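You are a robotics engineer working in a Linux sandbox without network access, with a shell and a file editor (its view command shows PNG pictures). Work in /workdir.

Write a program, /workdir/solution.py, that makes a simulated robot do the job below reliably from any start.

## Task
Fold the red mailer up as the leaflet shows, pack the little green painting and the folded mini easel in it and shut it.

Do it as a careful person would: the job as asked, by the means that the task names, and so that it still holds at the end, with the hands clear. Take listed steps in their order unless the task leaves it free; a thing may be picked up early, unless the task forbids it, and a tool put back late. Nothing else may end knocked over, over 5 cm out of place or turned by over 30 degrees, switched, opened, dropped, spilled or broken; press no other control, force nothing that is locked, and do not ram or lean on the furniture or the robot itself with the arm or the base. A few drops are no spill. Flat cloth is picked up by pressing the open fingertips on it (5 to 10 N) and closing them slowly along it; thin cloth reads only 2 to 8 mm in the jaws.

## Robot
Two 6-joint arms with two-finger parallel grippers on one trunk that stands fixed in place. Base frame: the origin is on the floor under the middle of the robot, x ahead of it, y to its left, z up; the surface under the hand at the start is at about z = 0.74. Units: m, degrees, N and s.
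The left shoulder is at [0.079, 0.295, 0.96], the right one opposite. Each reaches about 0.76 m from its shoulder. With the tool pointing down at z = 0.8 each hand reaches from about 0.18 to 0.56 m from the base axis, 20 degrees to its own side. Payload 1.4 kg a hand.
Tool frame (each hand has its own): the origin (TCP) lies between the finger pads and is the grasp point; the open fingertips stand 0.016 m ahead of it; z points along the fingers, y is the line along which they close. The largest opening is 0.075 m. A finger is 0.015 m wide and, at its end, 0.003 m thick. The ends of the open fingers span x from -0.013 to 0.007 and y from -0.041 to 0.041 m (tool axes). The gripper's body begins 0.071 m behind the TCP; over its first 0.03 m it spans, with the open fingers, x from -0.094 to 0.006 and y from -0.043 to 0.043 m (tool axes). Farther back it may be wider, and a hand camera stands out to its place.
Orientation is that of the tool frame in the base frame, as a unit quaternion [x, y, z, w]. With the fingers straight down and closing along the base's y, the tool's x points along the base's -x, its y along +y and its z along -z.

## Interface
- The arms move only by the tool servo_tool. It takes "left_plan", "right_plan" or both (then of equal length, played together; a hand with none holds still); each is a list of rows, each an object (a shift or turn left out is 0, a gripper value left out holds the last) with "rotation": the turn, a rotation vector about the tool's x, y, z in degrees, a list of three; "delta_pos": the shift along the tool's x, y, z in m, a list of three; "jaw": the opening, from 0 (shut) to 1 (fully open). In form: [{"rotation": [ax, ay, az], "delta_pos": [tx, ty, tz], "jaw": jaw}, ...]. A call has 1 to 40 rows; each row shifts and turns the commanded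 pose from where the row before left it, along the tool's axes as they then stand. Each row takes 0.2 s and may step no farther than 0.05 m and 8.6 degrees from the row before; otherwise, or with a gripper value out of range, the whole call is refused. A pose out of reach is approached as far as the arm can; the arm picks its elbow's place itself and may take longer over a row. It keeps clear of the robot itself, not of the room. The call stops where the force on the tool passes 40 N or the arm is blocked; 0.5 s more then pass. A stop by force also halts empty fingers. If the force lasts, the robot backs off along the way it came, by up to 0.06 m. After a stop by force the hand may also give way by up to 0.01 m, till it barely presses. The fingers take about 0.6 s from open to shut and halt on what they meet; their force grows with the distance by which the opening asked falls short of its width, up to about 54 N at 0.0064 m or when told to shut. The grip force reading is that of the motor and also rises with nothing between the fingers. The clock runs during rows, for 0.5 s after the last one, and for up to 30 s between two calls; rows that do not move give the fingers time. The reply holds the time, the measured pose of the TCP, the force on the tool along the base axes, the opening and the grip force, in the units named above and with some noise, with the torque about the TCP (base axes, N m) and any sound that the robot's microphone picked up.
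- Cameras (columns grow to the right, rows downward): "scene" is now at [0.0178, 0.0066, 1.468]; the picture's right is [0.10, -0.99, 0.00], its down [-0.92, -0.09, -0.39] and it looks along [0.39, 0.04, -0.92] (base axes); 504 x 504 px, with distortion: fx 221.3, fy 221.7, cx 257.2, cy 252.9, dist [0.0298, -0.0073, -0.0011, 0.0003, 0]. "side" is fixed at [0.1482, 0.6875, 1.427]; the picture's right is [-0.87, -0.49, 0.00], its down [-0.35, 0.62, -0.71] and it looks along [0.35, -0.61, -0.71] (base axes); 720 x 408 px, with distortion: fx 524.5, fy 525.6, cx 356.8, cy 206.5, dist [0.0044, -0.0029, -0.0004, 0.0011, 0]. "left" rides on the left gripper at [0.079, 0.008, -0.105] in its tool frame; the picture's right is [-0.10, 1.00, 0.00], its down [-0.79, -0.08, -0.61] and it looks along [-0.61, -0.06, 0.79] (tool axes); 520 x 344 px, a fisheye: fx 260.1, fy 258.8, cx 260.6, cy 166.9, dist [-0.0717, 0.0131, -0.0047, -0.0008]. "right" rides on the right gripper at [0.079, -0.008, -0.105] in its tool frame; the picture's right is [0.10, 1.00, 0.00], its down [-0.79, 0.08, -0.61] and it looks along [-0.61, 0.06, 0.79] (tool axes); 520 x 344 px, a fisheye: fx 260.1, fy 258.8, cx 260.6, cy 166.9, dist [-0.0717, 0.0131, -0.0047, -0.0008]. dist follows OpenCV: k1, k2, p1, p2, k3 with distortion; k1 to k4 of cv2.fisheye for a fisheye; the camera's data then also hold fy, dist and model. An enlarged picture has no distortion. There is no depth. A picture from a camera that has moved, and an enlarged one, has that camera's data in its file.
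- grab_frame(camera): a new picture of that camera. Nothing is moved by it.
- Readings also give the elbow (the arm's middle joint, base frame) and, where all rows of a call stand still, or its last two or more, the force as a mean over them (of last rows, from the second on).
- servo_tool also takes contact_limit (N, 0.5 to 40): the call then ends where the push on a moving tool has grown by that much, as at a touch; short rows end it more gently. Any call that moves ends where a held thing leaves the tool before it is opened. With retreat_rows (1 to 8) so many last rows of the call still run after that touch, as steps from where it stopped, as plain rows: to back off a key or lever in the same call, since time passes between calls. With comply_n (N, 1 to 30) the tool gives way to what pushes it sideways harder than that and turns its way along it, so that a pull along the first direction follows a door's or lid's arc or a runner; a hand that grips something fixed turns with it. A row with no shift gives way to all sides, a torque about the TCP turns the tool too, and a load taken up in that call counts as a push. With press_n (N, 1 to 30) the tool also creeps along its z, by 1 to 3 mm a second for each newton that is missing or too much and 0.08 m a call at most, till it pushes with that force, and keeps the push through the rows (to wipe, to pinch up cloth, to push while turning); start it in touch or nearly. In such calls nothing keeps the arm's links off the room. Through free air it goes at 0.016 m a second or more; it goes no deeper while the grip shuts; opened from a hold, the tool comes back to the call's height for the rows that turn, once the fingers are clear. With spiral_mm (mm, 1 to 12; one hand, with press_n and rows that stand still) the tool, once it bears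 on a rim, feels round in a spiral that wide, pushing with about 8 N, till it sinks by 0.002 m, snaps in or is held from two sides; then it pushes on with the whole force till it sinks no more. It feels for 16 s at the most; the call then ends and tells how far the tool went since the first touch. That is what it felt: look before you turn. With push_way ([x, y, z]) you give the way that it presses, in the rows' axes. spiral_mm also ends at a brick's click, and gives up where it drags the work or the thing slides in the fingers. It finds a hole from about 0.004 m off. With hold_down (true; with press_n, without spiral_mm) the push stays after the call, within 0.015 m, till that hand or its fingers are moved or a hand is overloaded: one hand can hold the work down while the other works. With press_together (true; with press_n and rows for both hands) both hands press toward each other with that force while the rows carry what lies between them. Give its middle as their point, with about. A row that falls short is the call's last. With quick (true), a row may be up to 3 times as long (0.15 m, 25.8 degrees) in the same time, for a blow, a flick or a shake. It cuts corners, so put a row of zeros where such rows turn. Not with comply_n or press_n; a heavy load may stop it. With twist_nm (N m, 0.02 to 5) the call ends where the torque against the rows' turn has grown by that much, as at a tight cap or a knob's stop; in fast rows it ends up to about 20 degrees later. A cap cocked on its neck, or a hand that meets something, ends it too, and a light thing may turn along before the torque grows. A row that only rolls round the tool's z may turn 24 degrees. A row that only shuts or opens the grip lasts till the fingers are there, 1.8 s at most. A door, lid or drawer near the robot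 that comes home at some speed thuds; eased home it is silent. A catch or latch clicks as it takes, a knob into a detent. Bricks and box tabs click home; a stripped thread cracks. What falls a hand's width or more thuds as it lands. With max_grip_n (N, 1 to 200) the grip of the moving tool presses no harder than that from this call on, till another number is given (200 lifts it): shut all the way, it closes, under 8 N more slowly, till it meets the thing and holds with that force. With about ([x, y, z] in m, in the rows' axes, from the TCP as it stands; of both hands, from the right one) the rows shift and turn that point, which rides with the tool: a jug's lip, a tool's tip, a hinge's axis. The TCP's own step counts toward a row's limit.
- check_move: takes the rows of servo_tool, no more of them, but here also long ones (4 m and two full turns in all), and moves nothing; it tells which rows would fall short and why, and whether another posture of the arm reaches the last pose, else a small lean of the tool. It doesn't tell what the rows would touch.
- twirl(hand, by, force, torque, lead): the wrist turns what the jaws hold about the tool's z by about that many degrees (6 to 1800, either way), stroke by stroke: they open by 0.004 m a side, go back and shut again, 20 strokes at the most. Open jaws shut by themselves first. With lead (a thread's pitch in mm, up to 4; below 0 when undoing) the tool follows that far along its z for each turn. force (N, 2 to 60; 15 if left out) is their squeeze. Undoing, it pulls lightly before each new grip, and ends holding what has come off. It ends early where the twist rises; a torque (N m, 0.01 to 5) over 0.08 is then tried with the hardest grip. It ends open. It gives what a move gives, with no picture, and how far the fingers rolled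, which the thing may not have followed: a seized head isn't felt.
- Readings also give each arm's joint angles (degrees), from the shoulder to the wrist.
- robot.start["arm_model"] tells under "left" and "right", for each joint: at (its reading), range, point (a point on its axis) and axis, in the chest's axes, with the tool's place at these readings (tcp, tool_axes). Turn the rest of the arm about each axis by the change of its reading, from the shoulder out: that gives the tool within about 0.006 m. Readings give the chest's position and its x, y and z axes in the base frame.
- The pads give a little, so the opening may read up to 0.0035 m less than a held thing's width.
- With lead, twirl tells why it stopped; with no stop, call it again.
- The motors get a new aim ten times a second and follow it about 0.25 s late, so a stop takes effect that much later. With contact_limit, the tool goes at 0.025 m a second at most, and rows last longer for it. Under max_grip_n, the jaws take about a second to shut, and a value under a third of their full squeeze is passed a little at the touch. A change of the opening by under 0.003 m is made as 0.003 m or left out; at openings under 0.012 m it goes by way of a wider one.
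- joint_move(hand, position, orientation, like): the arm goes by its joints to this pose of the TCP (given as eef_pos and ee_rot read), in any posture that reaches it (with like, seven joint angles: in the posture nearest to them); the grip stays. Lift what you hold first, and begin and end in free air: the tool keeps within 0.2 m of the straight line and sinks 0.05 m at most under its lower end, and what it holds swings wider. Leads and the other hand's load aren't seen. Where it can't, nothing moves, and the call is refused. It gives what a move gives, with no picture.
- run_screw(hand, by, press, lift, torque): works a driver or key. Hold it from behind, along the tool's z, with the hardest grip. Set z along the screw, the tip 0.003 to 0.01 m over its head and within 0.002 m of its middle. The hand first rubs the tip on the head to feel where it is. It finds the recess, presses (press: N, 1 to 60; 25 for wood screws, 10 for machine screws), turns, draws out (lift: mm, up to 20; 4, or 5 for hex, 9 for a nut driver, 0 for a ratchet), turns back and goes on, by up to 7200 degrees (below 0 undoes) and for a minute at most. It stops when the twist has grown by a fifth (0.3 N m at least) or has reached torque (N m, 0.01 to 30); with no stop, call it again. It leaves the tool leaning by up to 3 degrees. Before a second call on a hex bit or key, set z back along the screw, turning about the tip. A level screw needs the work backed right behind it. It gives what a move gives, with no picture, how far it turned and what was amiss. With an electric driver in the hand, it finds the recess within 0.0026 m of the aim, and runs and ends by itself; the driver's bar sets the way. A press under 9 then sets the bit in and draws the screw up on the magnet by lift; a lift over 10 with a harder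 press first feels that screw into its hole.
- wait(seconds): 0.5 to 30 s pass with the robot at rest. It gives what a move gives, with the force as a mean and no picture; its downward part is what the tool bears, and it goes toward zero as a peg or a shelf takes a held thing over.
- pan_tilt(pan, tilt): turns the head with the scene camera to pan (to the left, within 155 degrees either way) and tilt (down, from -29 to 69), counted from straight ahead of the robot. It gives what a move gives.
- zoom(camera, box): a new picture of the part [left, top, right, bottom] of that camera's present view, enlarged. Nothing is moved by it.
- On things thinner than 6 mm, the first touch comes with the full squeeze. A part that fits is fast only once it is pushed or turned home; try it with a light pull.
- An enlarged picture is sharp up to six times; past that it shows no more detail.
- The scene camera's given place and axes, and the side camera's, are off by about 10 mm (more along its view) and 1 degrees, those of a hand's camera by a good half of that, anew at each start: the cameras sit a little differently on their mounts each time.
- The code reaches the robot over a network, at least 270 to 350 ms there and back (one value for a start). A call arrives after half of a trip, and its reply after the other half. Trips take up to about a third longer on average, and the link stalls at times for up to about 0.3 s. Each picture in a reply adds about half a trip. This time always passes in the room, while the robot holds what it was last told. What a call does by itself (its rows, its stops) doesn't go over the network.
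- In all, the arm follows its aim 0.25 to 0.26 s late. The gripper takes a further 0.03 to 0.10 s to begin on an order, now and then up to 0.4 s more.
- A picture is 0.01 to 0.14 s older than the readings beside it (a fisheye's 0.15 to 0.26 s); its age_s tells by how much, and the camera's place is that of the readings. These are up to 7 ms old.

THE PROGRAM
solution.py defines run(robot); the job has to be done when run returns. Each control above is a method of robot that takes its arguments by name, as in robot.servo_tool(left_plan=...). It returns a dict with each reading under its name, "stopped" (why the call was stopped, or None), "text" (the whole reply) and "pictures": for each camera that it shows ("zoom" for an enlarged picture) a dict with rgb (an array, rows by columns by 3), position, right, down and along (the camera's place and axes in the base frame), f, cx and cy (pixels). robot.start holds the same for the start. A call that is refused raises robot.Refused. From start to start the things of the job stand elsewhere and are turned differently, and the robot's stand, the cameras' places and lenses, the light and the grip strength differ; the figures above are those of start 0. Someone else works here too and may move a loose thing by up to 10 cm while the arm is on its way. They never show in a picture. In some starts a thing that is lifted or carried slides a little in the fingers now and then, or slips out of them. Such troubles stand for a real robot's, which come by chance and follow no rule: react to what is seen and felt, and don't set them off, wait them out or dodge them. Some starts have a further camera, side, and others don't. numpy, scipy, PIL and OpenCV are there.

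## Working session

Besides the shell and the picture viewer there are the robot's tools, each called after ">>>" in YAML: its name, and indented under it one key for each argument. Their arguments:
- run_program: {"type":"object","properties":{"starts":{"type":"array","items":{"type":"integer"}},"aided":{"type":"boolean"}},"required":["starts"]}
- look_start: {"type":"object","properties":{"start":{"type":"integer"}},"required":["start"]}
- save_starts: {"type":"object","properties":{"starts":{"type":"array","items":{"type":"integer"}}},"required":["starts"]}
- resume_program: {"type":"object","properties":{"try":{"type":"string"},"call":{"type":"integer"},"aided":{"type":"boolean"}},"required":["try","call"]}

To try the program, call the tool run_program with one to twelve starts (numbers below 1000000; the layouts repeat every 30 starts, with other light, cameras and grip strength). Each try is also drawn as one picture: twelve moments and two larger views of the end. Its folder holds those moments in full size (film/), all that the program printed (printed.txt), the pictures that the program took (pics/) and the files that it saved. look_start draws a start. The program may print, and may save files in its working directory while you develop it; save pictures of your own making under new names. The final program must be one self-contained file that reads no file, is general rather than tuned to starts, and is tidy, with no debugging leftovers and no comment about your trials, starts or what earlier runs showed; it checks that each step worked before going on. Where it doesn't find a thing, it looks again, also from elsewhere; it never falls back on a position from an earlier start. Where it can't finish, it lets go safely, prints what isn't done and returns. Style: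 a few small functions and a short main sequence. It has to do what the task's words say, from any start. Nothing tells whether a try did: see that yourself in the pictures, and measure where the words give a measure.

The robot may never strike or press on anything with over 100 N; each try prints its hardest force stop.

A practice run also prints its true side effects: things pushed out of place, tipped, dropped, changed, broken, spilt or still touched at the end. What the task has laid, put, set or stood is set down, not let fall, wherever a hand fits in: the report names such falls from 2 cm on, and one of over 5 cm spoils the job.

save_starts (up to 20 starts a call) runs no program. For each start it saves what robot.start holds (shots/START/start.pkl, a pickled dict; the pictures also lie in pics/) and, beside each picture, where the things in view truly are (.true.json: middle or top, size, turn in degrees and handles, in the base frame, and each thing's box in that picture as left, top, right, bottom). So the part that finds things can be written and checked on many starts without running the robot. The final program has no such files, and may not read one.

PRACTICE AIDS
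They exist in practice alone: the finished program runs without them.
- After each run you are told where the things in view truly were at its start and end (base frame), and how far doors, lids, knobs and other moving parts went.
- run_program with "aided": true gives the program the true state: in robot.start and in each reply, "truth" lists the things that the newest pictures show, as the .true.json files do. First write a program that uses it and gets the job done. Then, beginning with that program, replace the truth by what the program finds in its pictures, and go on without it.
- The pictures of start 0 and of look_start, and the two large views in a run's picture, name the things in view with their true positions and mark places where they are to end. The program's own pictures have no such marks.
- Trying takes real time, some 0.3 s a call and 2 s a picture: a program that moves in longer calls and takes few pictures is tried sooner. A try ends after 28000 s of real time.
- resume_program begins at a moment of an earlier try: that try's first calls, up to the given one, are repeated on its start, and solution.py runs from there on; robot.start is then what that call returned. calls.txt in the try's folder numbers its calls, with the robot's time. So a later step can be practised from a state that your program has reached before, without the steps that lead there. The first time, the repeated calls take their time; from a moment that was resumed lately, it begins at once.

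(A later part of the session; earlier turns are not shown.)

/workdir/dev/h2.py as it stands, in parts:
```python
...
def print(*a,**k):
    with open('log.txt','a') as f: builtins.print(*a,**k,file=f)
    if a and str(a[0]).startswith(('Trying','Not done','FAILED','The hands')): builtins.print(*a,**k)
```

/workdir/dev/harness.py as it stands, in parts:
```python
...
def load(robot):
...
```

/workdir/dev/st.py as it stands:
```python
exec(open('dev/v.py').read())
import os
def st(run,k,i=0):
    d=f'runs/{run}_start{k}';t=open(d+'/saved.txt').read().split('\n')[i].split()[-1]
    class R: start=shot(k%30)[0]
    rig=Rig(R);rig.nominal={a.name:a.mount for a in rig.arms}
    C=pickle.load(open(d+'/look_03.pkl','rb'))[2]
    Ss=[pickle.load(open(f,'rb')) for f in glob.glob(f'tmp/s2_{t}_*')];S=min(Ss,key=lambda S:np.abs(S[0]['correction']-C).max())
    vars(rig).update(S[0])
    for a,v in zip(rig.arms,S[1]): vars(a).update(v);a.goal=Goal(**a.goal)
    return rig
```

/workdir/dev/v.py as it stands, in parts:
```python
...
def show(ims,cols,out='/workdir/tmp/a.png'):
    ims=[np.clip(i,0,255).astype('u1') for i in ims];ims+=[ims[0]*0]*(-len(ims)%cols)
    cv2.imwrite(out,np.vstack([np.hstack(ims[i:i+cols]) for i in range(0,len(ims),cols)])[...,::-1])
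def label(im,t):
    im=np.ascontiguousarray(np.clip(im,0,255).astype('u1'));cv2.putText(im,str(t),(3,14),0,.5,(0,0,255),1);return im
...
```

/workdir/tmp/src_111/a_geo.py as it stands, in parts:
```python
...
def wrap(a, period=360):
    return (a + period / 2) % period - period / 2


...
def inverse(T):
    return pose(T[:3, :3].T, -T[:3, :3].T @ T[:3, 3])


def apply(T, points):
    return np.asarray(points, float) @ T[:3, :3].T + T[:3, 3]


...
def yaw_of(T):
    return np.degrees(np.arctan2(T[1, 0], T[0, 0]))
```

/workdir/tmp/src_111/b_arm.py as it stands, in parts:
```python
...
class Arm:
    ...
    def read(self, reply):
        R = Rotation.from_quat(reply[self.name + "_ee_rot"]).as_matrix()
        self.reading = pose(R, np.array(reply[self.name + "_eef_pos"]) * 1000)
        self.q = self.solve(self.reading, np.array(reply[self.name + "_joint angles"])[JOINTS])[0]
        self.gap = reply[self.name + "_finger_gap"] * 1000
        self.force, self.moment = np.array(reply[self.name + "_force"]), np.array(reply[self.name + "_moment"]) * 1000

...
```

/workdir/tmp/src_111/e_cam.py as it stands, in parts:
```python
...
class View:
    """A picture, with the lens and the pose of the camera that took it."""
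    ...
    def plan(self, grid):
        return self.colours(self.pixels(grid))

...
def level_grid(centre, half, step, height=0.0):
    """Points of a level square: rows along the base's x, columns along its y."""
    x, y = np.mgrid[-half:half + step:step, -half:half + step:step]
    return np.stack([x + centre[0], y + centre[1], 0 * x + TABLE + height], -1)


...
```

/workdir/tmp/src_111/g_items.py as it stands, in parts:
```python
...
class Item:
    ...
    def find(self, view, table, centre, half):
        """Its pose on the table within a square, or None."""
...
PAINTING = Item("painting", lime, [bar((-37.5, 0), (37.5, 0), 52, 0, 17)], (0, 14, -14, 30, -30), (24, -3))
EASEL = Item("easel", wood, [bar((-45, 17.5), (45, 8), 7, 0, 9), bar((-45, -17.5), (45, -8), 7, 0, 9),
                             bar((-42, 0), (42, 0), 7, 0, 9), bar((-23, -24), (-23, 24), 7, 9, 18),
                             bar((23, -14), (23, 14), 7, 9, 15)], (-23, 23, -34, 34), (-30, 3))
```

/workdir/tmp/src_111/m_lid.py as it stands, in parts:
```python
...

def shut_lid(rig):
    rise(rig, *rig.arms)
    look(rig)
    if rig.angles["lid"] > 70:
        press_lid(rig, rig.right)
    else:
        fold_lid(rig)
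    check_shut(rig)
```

```bash
cd /workdir; cat > tmp/p.py <<'E'
exec(open('dev/st.py').read())
ims=[]
for k in (121,122,129,130,134,139,145):
    rig=st(111,k);L=[pickle.load(open(f,'rb')) for f in sorted(glob.glob(f'runs/111_start{k}/look_*.pkl'))]
    l=[x for x in L if x[0]=='shut_lid'][0];v=View(l[1][-1],l[2]);B=l[5][0]
    out=''
    for it in (PAINTING,EASEL):
        p=it.find(v,rig.tints['scene'],B[:3,3],130);D=inverse(B)@p;c=apply(D,np.vstack(it.bars))[:,:2];out+='%s %.0f %s %s | '%(D[:2,3],wrap(yaw_of(D),90),c.min(0),c.max(0))
    print(k,out);ims.append(label(v.plan(level_grid(B[:3,3],100,.8,12))[::-1,::-1],k))
show(ims[:4],4)
E
python3 tmp/p.py; grep -n "a0\|b0\|finger" dev/sim.py | cut -c1-330 | head
```

```text
121 [36.   0.3] 2 [  8.7 -38.1] [63.3 38.6] | [-28.1   2. ] 2 [-53.  -43.7] [-4.8 47.9] | 
122 [37.9 10.3] 4 [  9.1 -29.1] [66.7 49.7] | [-27.1   9.8] 0 [-50.9 -35.7] [-2.9 55.3] | 
129 [35.9  3.7] -3 [  8.1 -35. ] [63.8 42.5] | [-28.1   2.4] 1 [-52.6 -43.2] [-4.5 48.1] | 
130 [31.9  5.6] 1 [  5.2 -32.4] [58.6 43.6] | [-26.2   7.5] -3 [-51.5 -38.5] [-3.2 53.4] | 
134 [32.   3.2] 0 [  5.8 -34.5] [58.2 40.8] | [-29.1  10.8] 0 [-52.9 -34.6] [-4.9 56.3] | 
139 [32.9  4.5] 1 [  6.4 -33.4] [59.5 42.4] | [-27.1   9.6] 1 [-50.9 -36. ] [-2.8 55.1] | 
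145 [37.   0.3] 2 [  9.7 -38.1] [64.3 38.7] | [-28.1   2. ] 2 [-53.  -43.7] [-4.8 47.8] | 
10:def finger_parts():
40:                X+=f'<body gravcomp="1"><joint name="{h}{n}" type="slide" axis="0 {k} 0" range="0 .0375" damping="400" armature="5"/>'+''.join(mesh(f'{H}.{n}{i}',V*[1,k,1],c,(60,70,110) if k>0 else (70,70,70)) for i,V in enumerate(finger_parts()))+'</body>'
93:            r.update({h+'_eef_pos':T[:3,3]/1000,h+'_ee_rot':Rotation.from_matrix(T[:3,:3]).as_quat(),h+'_joint angles':np.insert(q,2,0),h+'_finger_gap':2*s.d.joint(h+'a').qpos[0],h+'_force':-np.linalg.lstsq(J.T,s.d.actuator_force[i:i+6],rcond=1e-3)[0][:3],h+'_moment':-np.linalg.lstsq(J.T,s.d.actuator_force[i:i+6],rcond=1e-3)[
```

View /workdir/tmp/a.png

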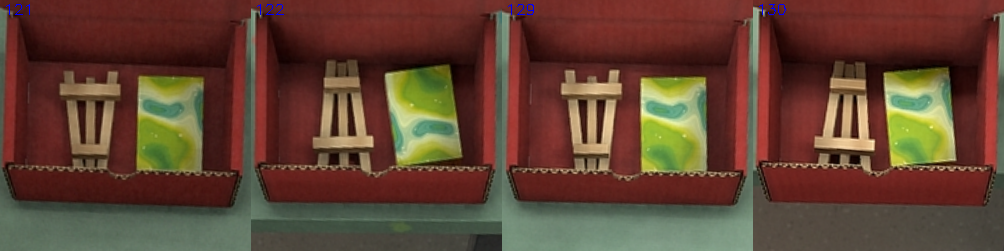

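```bash
cd /workdir && wc -l src/*.py && cat src/a_geo.py src/b_arm.py
```

```text
   88 src/a_geo.py
  165 src/b_arm.py
   61 src/c_model.py
  123 src/d_rig.py
   49 src/e_cam.py
  200 src/f_track.py
   56 src/g_items.py
  107 src/h_survey.py
  159 src/i_goods.py
   85 src/j_drag.py
  152 src/k_crease.py
  199 src/l_tray.py
  182 src/m_lid.py
   80 src/n_main.py
 1706 total
"""Fold the red mailer, pack the painting and the easel in it and shut it.

Lengths are in millimetres and angles in degrees. The mailer's own frame has its origin
under the middle of its base: u runs to its right wall, v to its lid and z up. Hand
motions are written for the right hand in that frame and mirrored for the left one.
"""
import re
from dataclasses import dataclass, replace
from functools import partial
from itertools import product

import cv2
import numpy as np
from scipy.optimize import least_squares
from scipy.spatial import ConvexHull
from scipy.spatial.transform import Rotation

UP = np.array([0.0, 0.0, 1.0])


class Failed(Exception):
    """A step could not be done."""


def require(condition, complaint):
    if not condition:
        raise Failed(complaint)


# ---------------------------------------------------------------- geometry

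def unit(v):
    v = np.asarray(v, float)
    return v / np.linalg.norm(v, axis=-1, keepdims=True).clip(1e-12)


def cos(a):
    return np.cos(np.radians(a))


def sin(a):
    return np.sin(np.radians(a))


def wrap(a, period=360):
    return (a + period / 2) % period - period / 2


def ramp(x, none, full):
    return np.clip((x - none) / (full - none), 0, 1)


def spin(w):
    """Rotation matrix of a rotation vector in degrees."""
    return cv2.Rodrigues(np.radians(np.asarray(w, float)))[0]


def unspin(R):
    return Rotation.from_matrix(R).as_rotvec(degrees=True)


def pose(R=np.eye(3), p=(0, 0, 0)):
    T = np.eye(4)
    T[:3, :3], T[:3, 3] = R, p
    return T


def planar(x, y, yaw, z=0.0):
    return pose(spin(UP * yaw), (x, y, z))


def inverse(T):
    return pose(T[:3, :3].T, -T[:3, :3].T @ T[:3, 3])


def apply(T, points):
    return np.asarray(points, float) @ T[:3, :3].T + T[:3, 3]


def axes(z, x):
    """Right-handed axes with this z, and x as near to the given one as it can be."""
    z, x = unit(z), np.asarray(x, float)
    x = unit(x - z * (x @ z))
    return np.stack([x, np.cross(z, x), z], 1)


def yaw_of(T):
    return np.degrees(np.arctan2(T[1, 0], T[0, 0]))
# ---------------------------------------------------------------- arms

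JOINTS = [0, 1, 3, 4, 5, 6]
STIFFNESS = np.radians([450e3, 330e3, 330e3, 20e3, 18e3, 10e3])    # N mm per degree
FRICTION_LAG = np.array([0.0, 0.25, 0.25, 0.5, 0.5, 0.8])
TIP = np.array([0.0, 0.0, 16.0])
FULL_GAP = 75.0
STAND_EDGE = np.array([150.0, 790.0])


@dataclass
class Goal:
    """A place for the point between the fingertips, and a force to exert at `contact` (tool axes, from there)."""
    at: np.ndarray
    R: np.ndarray
    push: np.ndarray
    gap: float
    contact: tuple = (0, 0, 0)

    def moved(self, T):
        return replace(self, at=apply(T, self.at), R=T[:3, :3] @ self.R, push=T[:3, :3] @ self.push)

    def shifted(self, by):
        return replace(self, at=self.at + by)

    def pushing(self, force):
        return replace(self, push=force)

    def opened(self, gap):
        return replace(self, gap=gap)

    def raised(self, by):
        return self.shifted(by * UP).pushing(np.zeros(3))

    def backed(self, by):
        return self.shifted(-by * self.R[:, 2]).pushing(np.zeros(3))

    def toward(self, other, t):
        blend = {name: (1 - t) * np.array(getattr(self, name)) + t * np.array(getattr(other, name))
                 for name in ("at", "push", "gap", "contact")}
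        return Goal(R=self.R @ spin(t * unspin(self.R.T @ other.R)), **blend)


def goal(at, z=(0, 0, -1), x=(0, -1, 0), push=(0, 0, 0), gap=0.0, point=(0, 0, 0)):
    """Fingers along z, camera toward x, and `point` (tool axes, from the tips) at `at`."""
    R = axes(z, x)
    return Goal(np.asarray(at, float) - R @ np.asarray(point, float), R, np.asarray(push, float), gap, point)


class Arm:
    """Kinematics of one arm, and what is known of the errors in its readings."""

    def __init__(self, name, start):
        model = start["arm_model"][name]
        chest = pose(np.array(start["chest axes"]).T, np.array(start["chest position"]) * 1000)
        self.name, self.side = name, 1 if name == "right" else -1
        self.zero = np.array(model["at"])[JOINTS]
        self.limits = np.array(model["range"])[JOINTS].T
        self.points = apply(chest, np.array(model["point"])[JOINTS] * 1000)
        self.axes = unit(np.array(model["axis"])[JOINTS]) @ chest[:3, :3].T
        tool = Rotation.from_matrix(np.array(model["tool_axes"]).T).as_matrix()
        self.tool = chest @ pose(tool, np.array(model["tcp"]) * 1000)
        self.offsets, self.shift, self.lag, self.effort = np.zeros(6), np.zeros(3), np.zeros(6), 1.0
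        self.read(start)
        self.anchor()
        self.mount = self.given_mount = inverse(self.reading) @ View(start["pictures"][name]).pose

    def bearing(self, point):
        x, y = point[:2] - self.points[0][:2]
        return np.degrees(np.arctan2(y, x))

    def chain(self, q):
        """Tool pose, joint axes and joint points at the joint angles q."""
        R, p, joint_axes, joint_points = np.eye(3), np.zeros(3), [], []
        for axis, point, angle in zip(self.axes, self.points, q - self.zero):
            joint_axes.append(R @ axis)
            joint_points.append(R @ point + p)
            turn = spin(axis * angle)
            p, R = p + R @ (point - turn @ point), R @ turn
        return pose(R, p) @ self.tool, np.array(joint_axes), np.array(joint_points)

    def solve(self, target, q):
        """Joint angles for a tool pose, from the guess q, and whether they reach it."""
        for _ in range(40):
            T, joint_axes, joint_points = self.chain(q)
            miss = np.r_[target[:3, 3] - T[:3, 3], 3 * unspin(target[:3, :3] @ T[:3, :3].T)]
            if np.abs(miss).max() < 0.03:
                break
            J = np.vstack([np.radians(np.cross(joint_axes, T[:3, 3] - joint_points)).T, 3 * joint_axes.T])
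            step = np.linalg.solve(J.T @ J + 0.003 * np.eye(6), J.T @ miss)
            q = np.clip(q + step * min(1, 20 / np.abs(step).max()), *self.limits)
        return q, np.linalg.norm(miss) < 1

    def posture(self, g, guess=(0, 40, 100, 45, 90, 0)):
        """True joint angles that put the fingers at a goal in the base frame."""
        return self.solve(pose(g.R, g.at - g.R @ TIP - self.shift), np.array(guess, float))

    def reaches(self, *goals, bend=37):
        """Whether the arm gets there with its elbow neither straight nor folded, and its camera clear of the robot's stand."""
        for q, reached in map(self.posture, goals):
            clearance = np.linalg.norm(((self.chain(q)[0] @ self.mount)[[0, 2], 3] - STAND_EDGE).clip(0))
            if not reached or np.abs(q - self.limits).min() < 5 or not bend < q[2] < 147 or clearance < 65:
                return False
        return True

    def read(self, reply):
        R = Rotation.from_quat(reply[self.name + "_ee_rot"]).as_matrix()
        self.reading = pose(R, np.array(reply[self.name + "_eef_pos"]) * 1000)
        self.q = self.solve(self.reading, np.array(reply[self.name + "_joint angles"])[JOINTS])[0]
        self.gap = reply[self.name + "_finger_gap"] * 1000
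        self.force, self.moment = np.array(reply[self.name + "_force"]), np.array(reply[self.name + "_moment"]) * 1000

    def true_pose(self, q=None):
        return pose(p=self.shift) @ self.chain((self.q if q is None else q) + self.offsets)[0]

    def anchor(self, gap=FULL_GAP):
        """Take the measured pose as the commanded one, as the robot does after a stop."""
        T = self.true_pose()
        self.command, self.aimed, self.adrift = self.reading, self.q + self.offsets, True
        self.goal = Goal(apply(T, TIP), T[:3, :3], np.zeros(3), gap)

    def row(self, g):
        """The servo row to a nearby goal, allowing for the joints' give and friction."""
        q, reached = self.posture(g, self.aimed)
        if not reached:
            raise Failed(f"the {self.name} hand cannot reach {g.at.round()}")
        T, joint_axes, joint_points = self.chain(q)
        torque = np.cross(joint_axes, apply(T, TIP + g.contact) - joint_points) @ g.push * self.effort
        self.lag = np.clip(self.lag + 2 * (q - self.aimed), -FRICTION_LAG, FRICTION_LAG)
        sent = np.clip(q + torque / STIFFNESS + self.lag - self.offsets, self.limits[0] + 0.5, self.limits[1] - 0.5)
        command = self.chain(sent)[0]
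        step = inverse(self.command) @ command
        self.command, self.aimed, self.goal = command, q, g
        return {"delta_pos": (step[:3, 3] / 1000).tolist(), "rotation": unspin(step[:3, :3]).tolist(),
                "jaw": float(np.clip(g.gap / FULL_GAP, 0, 1))}

    def nearest(self, g, guess):
        """The goal itself, or the nearest to it that the arm can reach."""
        T = pose(p=self.shift) @ self.chain(np.clip(self.posture(g, guess)[0], *(self.limits + [[2], [-2]])))[0]
        return replace(g, at=apply(T, TIP), R=T[:3, :3])

    def detour(self, first, last):
        """Goals from one to another through free air, with the wrist turning the way that it can."""
        start = self.posture(first, self.aimed)[0]
        end, reached = self.posture(last)
        if not reached:
            raise Failed(f"the {self.name} hand cannot reach {last.at.round()}")
        goals = []
        for t in np.linspace(0, 1, 9)[1:-1]:
            q = start + t * (end - start)
            goals.append(self.nearest(replace(first.toward(last, t), R=self.chain(q)[0][:3, :3]), q))
        return goals + [last]

    def path(self, goals, pace):
        """Goals no farther apart than `pace` along straight lines through the given ones."""
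        path, last = [], self.goal
        for g in goals:
            turn = np.linalg.norm(unspin(last.R.T @ g.R))
            length = np.linalg.norm(g.at - last.at) + 1.5 * np.linalg.norm(g.push - last.push)
            n = int(max(length / pace, turn / min(5.5, pace / 2), abs(g.gap - last.gap) / min(20, 2 * pace))) + 1
            path += [last.toward(g, (i + 1) / n) for i in range(n)]
            last = g
        return path
```

```bash
cd /workdir && cat src/k_crease.py src/l_tray.py
```

```text
# ---------------------------------------------------------------- creasing the blank

U, V = np.eye(3)[:2]


def on(panel, point, **angles):
    """Where a point of a panel is at these angles, given by kind of crease."""
    return apply(folded({name: angles.get(name.split()[-1], 0) for name in CREASES})[panel], point)


def rise(rig, *arms):
    """Take the hands up off the mailer and out to its sides."""
    low = [arm for arm in arms if rig.aim(arm).at[2] < 120]
    if low:
        rig.play({arm: [arm.goal.raised(4)] for arm in low}, 7)
        rig.play({arm: [arm.nearest(arm.goal.raised(TABLE + 124 - arm.goal.at[2]), arm.aimed)] for arm in low}, 40)
    rig.travel({arm: goal((225, -30, 170), (-0.3, 0, -1), gap=arm.goal.gap) for arm in arms})


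def hold_down(rig, arm, u, v, tilt=0):
    """Pin the blank to the table, with the wrist leant out of the other hand's way."""
    g = goal((u, v, 2), (-0.65, tilt, -1), U)
    rig.go(arm, g.raised(90), g.raised(20), pace=40)
    rig.go(arm, g.raised(3), pace=8)
    rig.press(arm, g, 21)


def lever(crease, along, tilt, angle, radius, lean, inward=0, onward=0, lift=0):
    """Shut fingers with their flat against a panel that stands at `angle` on its crease."""
    pivot, flat = np.array([*PANELS[crease].pivot, lift]), np.array([*PANELS[crease].outward, 0])
    axis = -U if crease == "front" else V
    out, ahead = flat * cos(angle) + UP * sin(angle), UP * cos(angle) - flat * sin(angle)
    at = pivot + along * axis + radius * out + 2 * (flat * cos(lean) - UP * sin(lean))
    return goal(at, tilt * axis - flat * sin(lean) - UP * cos(lean), -axis, onward * ahead - inward * out)


def pry(rig, arm, at, r):
    """Lift a flat panel's edge off the table by the friction of the fingers pushed against it."""
    g = at(0, r + 6, -5)
    rig.go(arm, g.raised(90), g.raised(20), pace=40)
    rig.go(arm, g.raised(5), g.pushing(-7 * UP), at(0, r, -5, 13, -7), pace=5)
    note(rig, 'pre')
    rig.go(arm, *[at(a, r, -5 - 0.4 * a, 10, 1) for a in range(5, 51, 5)], pace=8)
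    note(rig, 'pried')
    rig.go(arm, at(45, r + 15, -8), at(15, r + 15, 10), pace=15)


def fold_back_ear(rig, arm):
    """Lay an ear of the flat back wall right over, so that it springs back to stand upright."""
    at = partial(lever, "right back ear", 78, 0.37)
    keep_in_reach(rig)
    hold_down(rig, rig.other(arm), 25, 78, 0.68)
    pry(rig, arm, at, 52)
    over = [at(a, 40, 25, lift=a / 35) for a in range(20, 181, 20)]
    rig.go(arm, at(4, 60, 25), at(6, 44, 25), *over, at(180, 40, 25, onward=4, lift=5), pace=12)
    rig.go(arm, *[at(a, 40, 25, lift=5) for a in range(160, 59, -25)], pace=25)
    rise(rig, *rig.arms)
    confirm(rig, {arm.name + " back ear": 91}, 0.85)


def curl_side(rig, arm):
    """Bend the end of a side wall up far enough for a finger to get under it."""
    keep_in_reach(rig)
    hold_down(rig, rig.other(arm), 45, 15)
    pry(rig, arm, partial(lever, "right inner", 0, 0), 56.5)
    rise(rig, *rig.arms)
    confirm(rig, {arm.name + " inner": 13}, 0.55)


def curl_front(rig):
    """Bend the front wall up far enough for a finger to get under it. Its long crease takes two goes."""
    keep_in_reach(rig)
    hold_down(rig, rig.left, 5, 12, -0.27)
    for _ in range(2):
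        pry(rig, rig.right, partial(lever, "front", -25, 0.6, lift=1), 59)
    rise(rig, *rig.arms)
    confirm(rig, {"front": 25})


def stand_front(rig):
    """Press the front wall far over and keep it there a while, so that it springs back to stand upright."""
    def pressing(angle):
        g = at(angle, 46, np.interp(angle, (10, 70), (22, 35)), onward=4 * ramp(angle, 20, 60), lift=angle / 35)
        return g.pushing(g.push - 17 * ramp(angle, 132, 152) * UP)

    arm, at = rig.right, partial(lever, "front", 0, 0.55)
    if rig.angles["front"] < 17:
        curl_front(rig)
    keep_in_reach(rig)
    hold_down(rig, rig.left, 15, 38, -0.2)
    rig.travel({arm: at(10, 69, 15).raised(90)})
    rig.go(arm, at(10, 69, 15).raised(15), pace=30)
    rig.go(arm, at(10, 69, 15), at(13, 49, 22), *map(pressing, range(30, 131, 20)), pace=12)
    for angle in range(136, 165, 4):
        rig.go(arm, pressing(angle), pace=6)
        _, v, z = rig.tip(arm, (5, 0, 0)) - (0, -56.5, CARD / 2)
        reached = 180 - np.degrees(np.arctan2(z, v))
        if reached > 152 or np.linalg.norm(arm.force) > FORCE_CEILING:
            break
    note(rig, '%d %.0f' % (angle, reached))
    rig.take(rig.robot.wait(seconds=20))
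    rig.go(arm, *[at(a, 46, 35, lift=5) for a in range(130, 69, -20)], pace=15)
    note(rig, 'rel')
    rise(rig, *rig.arms)
    confirm(rig, {"front": 90}, 0.5)
    require(reached > 145, "the front wall does not fold far enough")
    rig.settled.update({"front": 90, "left front ear": -38, "right front ear": -38})


def fold_front_ear(rig, arm):
    """Push an ear of the upright front wall round with one finger, and pinch it to the wall with the other behind."""
    def at(angle, force=3):
        out, ahead, early = U * cos(angle) + V * sin(angle), V * cos(angle) - U * sin(angle), ramp(angle, 70, 45)
        spot = (85, -56.5, 25 - 8 * early) + (31 + 6 * early) * out - (2 + 4 * abs(sin(angle))) * ahead
        gap = (spot[1] + np.interp(angle, (115, 135), (70, 57))) * (1 - early)
        return goal(spot, (-1, 0.45 * early, -1), U, force * ahead * (0 < angle < 125), gap, (0, -gap / 2, 0))

    keep_in_reach(rig)
    hold_down(rig, rig.other(arm), -10, 5, -0.2)
    rig.travel({arm: at(-72).raised(70)})
    rig.go(arm, at(-72), pace=20)
    rig.go(arm, *[at(a, 1.5) for a in (*range(-45, 46, 15), 58, 70)], pace=12, rest=1)
    rig.go(arm, *map(at, (85, 100, 115)), pace=8)
    note(rig, 'e115')
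    rig.go(arm, *map(at, (125, 135, 150, 165)), goal((56, -53, 25), (-1, 0, -1), U), pace=8, rest=4)
    note(rig, 'pinched')
    pinched = 3.3 < arm.gap < 9
    rig.go(arm, *[at(a, 0) for a in (165, 135, 105, 75)], at(75).backed(25), at(75).backed(25).raised(60), pace=15)
    note(rig, 'rel')
    rise(rig, *rig.arms)
    rig.settled[arm.name + " front ear"] = 96 if pinched else 40
    look(rig)
    require(pinched, f"the {arm.name} front ear does not fold")


def on_ear(angle, inward=0, onward=0, off=0):
    """Shut fingers laid across the edge of an ear of the back wall, which is at `angle`."""
    at = on("right back ear", (124, 105, CARD / 2), back=angle, ear=97)
    out, pitch = unit((at - (0, 56.5, CARD / 2)) * [0, 1, 1]), np.interp(angle, (0, 60), (42, 30))
    return goal(at + off * out, (-cos(pitch), 0.2 * ramp(angle, 40, 80), -sin(pitch)), -UP, onward * np.cross(U, out) - inward * out,
                point=(6, np.interp(angle, (50, 70), (5, -5)), -18))


def draw_back_wall(rig, arm):
    """Stand the back wall up by its ear, and keep it so."""
    first = rig.angles["back"]
    rig.travel({arm: on_ear(first, off=15).raised(70)})
    rig.go(arm, on_ear(first, off=15), pace=30)
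    rig.go(arm, on_ear(first, 3), *[on_ear(a, 7.2, 5.6) for a in np.linspace(first, 95, 11)], on_ear(95, 9, 7))
    note(rig, 'drawn')


# ---------------------------------------------------------------- putting up the tray

def front_grip(angle, gap, height=32):
    slant = max(angle, 78)
    return goal(on("front", (48, -56.5 - height, CARD / 2), front=angle), (-0.5, cos(slant), -sin(slant)), U, gap=gap)


def let_go_front(rig, arm):
    rig.go(arm, front_grip(88, 0), front_grip(88, 12), rest=2)
    rig.go(arm, front_grip(88, 12, 75), pace=12)
    rise(rig, arm)


def ease_back_wall(rig, arm):
    """Move the hand on its ear till the back wall stands just short of upright, clear of the side wall's top."""
    angle = 86
    for _ in range(8):
        rig.go(arm, on_ear(angle, 7.2, 4.5), pace=3)
        confirm(rig, {"back": 89}, 0.85)
        note(rig, 'ease %.0f' % angle)
        excess = rig.angles["back"] - 88
        if abs(excess) < 1.3:
            return
        angle -= np.clip(0.8 * excess, -5, 3)
    raise Failed("the back wall does not stay upright")


def clamp_back_wall(rig, arm):
    """Pinch the back wall's ear with the fingertips on the floor: that keeps the wall up and the mailer in place."""
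    def at(z, gap):
        return goal((82, 12, z), (0, sin(40), -cos(40)), gap=gap)

    other = rig.other(arm)
    hold_down(rig, arm, 30, -5, 0.15)
    draw_back_wall(rig, other)
    rig.go(arm, rig.aim(arm).raised(4), pace=7)
    rig.go(arm, rig.aim(arm).raised(85).shifted(-25 * V), pace=25)
    rig.travel({arm: at(6, 26).backed(95)})
    rig.go(arm, at(16, 26), pace=20)
    rig.go(arm, at(8, 14), at(6, 10), at(6, 10).pushing(-9 * UP), pace=5)
    ease_back_wall(rig, other)
    rig.go(arm, at(6, 0).pushing(-9 * UP), rest=3)
    require(1 < arm.gap < 5, "the back wall's ear is not between the fingers")
    rig.press(arm, at(6, 0), 21)
    note(rig, 'clamped')
    rise(rig, other)
    confirm(rig, {"back": 88}, 0.96)
    note(rig, 'alone')


def side_grip(z, gap, v=-8, pitch=25):
    return goal((85, v, z), (0, sin(pitch), -cos(pitch)), gap=gap)


def push_ears(rig, arm):
    """Push both ears of this side well in, since one that splays out blocks the side wall."""
    def at(u):
        return goal((u, 0, 24), (-cos(50), 0, -sin(50)), -UP, gap=54)

    rig.travel({arm: at(122).raised(70)})
    rig.go(arm, at(122), pace=25)
    rig.go(arm, at(58).pushing(-3 * U), pace=12, rest=2)
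    rig.go(arm, at(110), at(130).raised(75), pace=25)


def straddle(u, z, gap, pitch=25, lean=0):
    """Fingers either side of a side wall, the inner one at (u, z)."""
    along = -sin(lean), sin(pitch) * cos(lean), -cos(pitch) * cos(lean)
    return goal((u, -8, z), along, gap=gap, point=(0, gap / 2 + 1, 0))


def raise_side(rig, arm):
    """Get a finger under a side wall's curled end and swing the whole side upright."""
    def at(angle):
        late = ramp(angle, 35, 90)
        r = 81 + 19 * late
        return straddle(92 + r * cos(angle), r * sin(angle), 50 * late ** 2, 25 * late, 55 - 50 * late)

    under = [straddle(u, z, 0, 0, 55) for u, z in ((232, 2), (203, 2), (192, 12), (176, 14))]
    rig.travel({arm: under[0].raised(90)})
    rig.go(arm, under[0].raised(20), pace=40)
    rig.go(arm, under[0], *[g.pushing(-2 * U) for g in under[1:]], pace=7)
    rig.go(arm, *[at(a).pushing(2 * (UP * cos(a + 20) - U * sin(a + 20))) for a in range(20, 91, 10)])


def raise_rolled_side(rig, arm):
    """Stand up a side that has been rolled before, and has sprung halfway back."""
    def at(u, pitch):
        return straddle(u - 54, 89, FULL_GAP, pitch, 45)

    rig.travel({arm: at(135, 0).backed(70)})
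    rig.go(arm, at(135, 0), pace=20)
    rig.go(arm, at(91, 10).pushing(-2 * U), pace=8)


def rolling(angle):
    """One finger on the inner wall, `angle` past upright, and the other outside the outer wall."""
    r = np.interp(angle, (0, 45, 90, 150), (40, 38, 40, 51))
    u = 88.2 - 6.8 * ramp(angle, 0, 90) - r * sin(angle) + 3 * cos(angle)
    return straddle(u, 60.4 + r * cos(angle) + 3 * sin(angle), 50 if angle <= 90 else 90 - u, 25, 5 * ramp(angle, 165, 120))


def roll_side(rig, arm):
    """Roll the inner wall over the ears, and pinch it to the outer wall."""
    if (arm.name, "side") in rig.worked:
        raise_rolled_side(rig, arm)
    else:
        push_ears(rig, arm)
        raise_side(rig, arm)
        note(rig, 'raised')
        rig.go(arm, *map(rolling, range(15, 91, 15)), pace=12)
    rig.go(arm, *map(rolling, range(105, 151, 15)), pace=12)
    rig.go(arm, straddle(64, 10, 26), straddle(74, 13, 16), straddle(84, 16, 0), rest=4)
    note(rig, 'rolled')
    require(5 < arm.gap < 13, f"the {arm.name} inner wall does not come down")
    rig.worked.add((arm.name, "side"))


def seat_side(rig, arm):
    """Stroke the pinched side wall down till its tabs click into their slots, and press on its top."""
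    for squeeze in (7, 7, 12, 7):
        rig.go(arm, side_grip(17, 0).pushing(-(squeeze + 7) * UP))
        rig.grip(arm, 0, squeeze)
        rig.go(arm, rig.aim(arm).shifted(-3 * UP), pace=3)
        note(rig, 'stroke')
        rig.go(arm, side_grip(14, 0))
        rig.grip(arm, 12)
        if "click" in rig.heard:
            break
        rig.go(arm, side_grip(20, 12))
        rig.grip(arm, 0)
    rig.go(arm, side_grip(14, 24), side_grip(75, 24), pace=15)
    require("click" in rig.heard, f"the tabs of the {arm.name} side wall do not click home")
    rig.go(arm, side_grip(75, 4), pace=15, rest=1)
    rig.go(arm, side_grip(65, 4), pace=6)
    rig.press(arm, side_grip(64, 4), 25, pace=6, rest=2)
    rig.go(arm, side_grip(65, 4), side_grip(80, 4), pace=15)


def fold_side(rig, arm):
    parts = [f"{arm.name} {part}" for part in ("outer", "top", "inner", "front ear", "back ear")]
    rig.heard = ""
    roll_side(rig, arm)
    rig.angles.update(zip(parts, (48, 36, 68)))    # where it springs back to unless its tabs hold
    seat_side(rig, arm)
    rig.settled.update(zip(parts, (90, 84, 96, 90, 90)))


def hold_side(rig, arm):
    rig.travel({arm: side_grip(85, 26)})
    rig.go(arm, side_grip(25, 26), side_grip(25, 0), side_grip(25, 0).pushing(-8 * UP), pace=12)
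    require(5 < arm.gap < 13, f"the {arm.name} side wall is not between the fingers")


def slide_tray(rig, arm, place):
    """Slide the tray over the table by the side wall that the hand holds."""
    held = rig.aim(arm)
    rig.go(arm, held.pushing(-2 * UP))
    rig.box = place
    rig.go(arm, held.pushing(-2 * UP), held, pace=12)
    look(rig)


def let_go_side(rig, arm):
    rig.grip(arm, 20)
    rig.go(arm, rig.aim(arm).raised(70), pace=15)
    rise(rig, arm)


def fold_first_side(rig):
    """Stand the back wall up, and lock it and the front wall with the right side wall."""
    keep_in_reach(rig)
    clamp_back_wall(rig, rig.left)
    fold_side(rig, rig.right)


def fold_second_side(rig):
    hold_side(rig, rig.right)
    rig.grip(rig.left, 20)
    rise(rig, rig.left)
    slide_tray(rig, rig.right, work_place(rig, FAR_ASIDE))
    fold_side(rig, rig.left)
    rise(rig, rig.left)
    slide_tray(rig, rig.right, work_place(rig))
    let_go_side(rig, rig.right)
    confirm(rig, {"left outer": 90, "right outer": 90}, 0.9)
    rig.settled["back"] = 89


def straighten_tray(rig, arm):
    """Slide the tray back to its place by the front wall, if it has strayed."""
    if not lies_at(rig, work_place(rig), 1.6):
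        rig.travel({arm: front_grip(90, 30, 110)})
        rig.go(arm, front_grip(90, 30), front_grip(90, 0), pace=12, rest=2)
        slide_tray(rig, arm, work_place(rig))
        let_go_front(rig, arm)
        look(rig)
```

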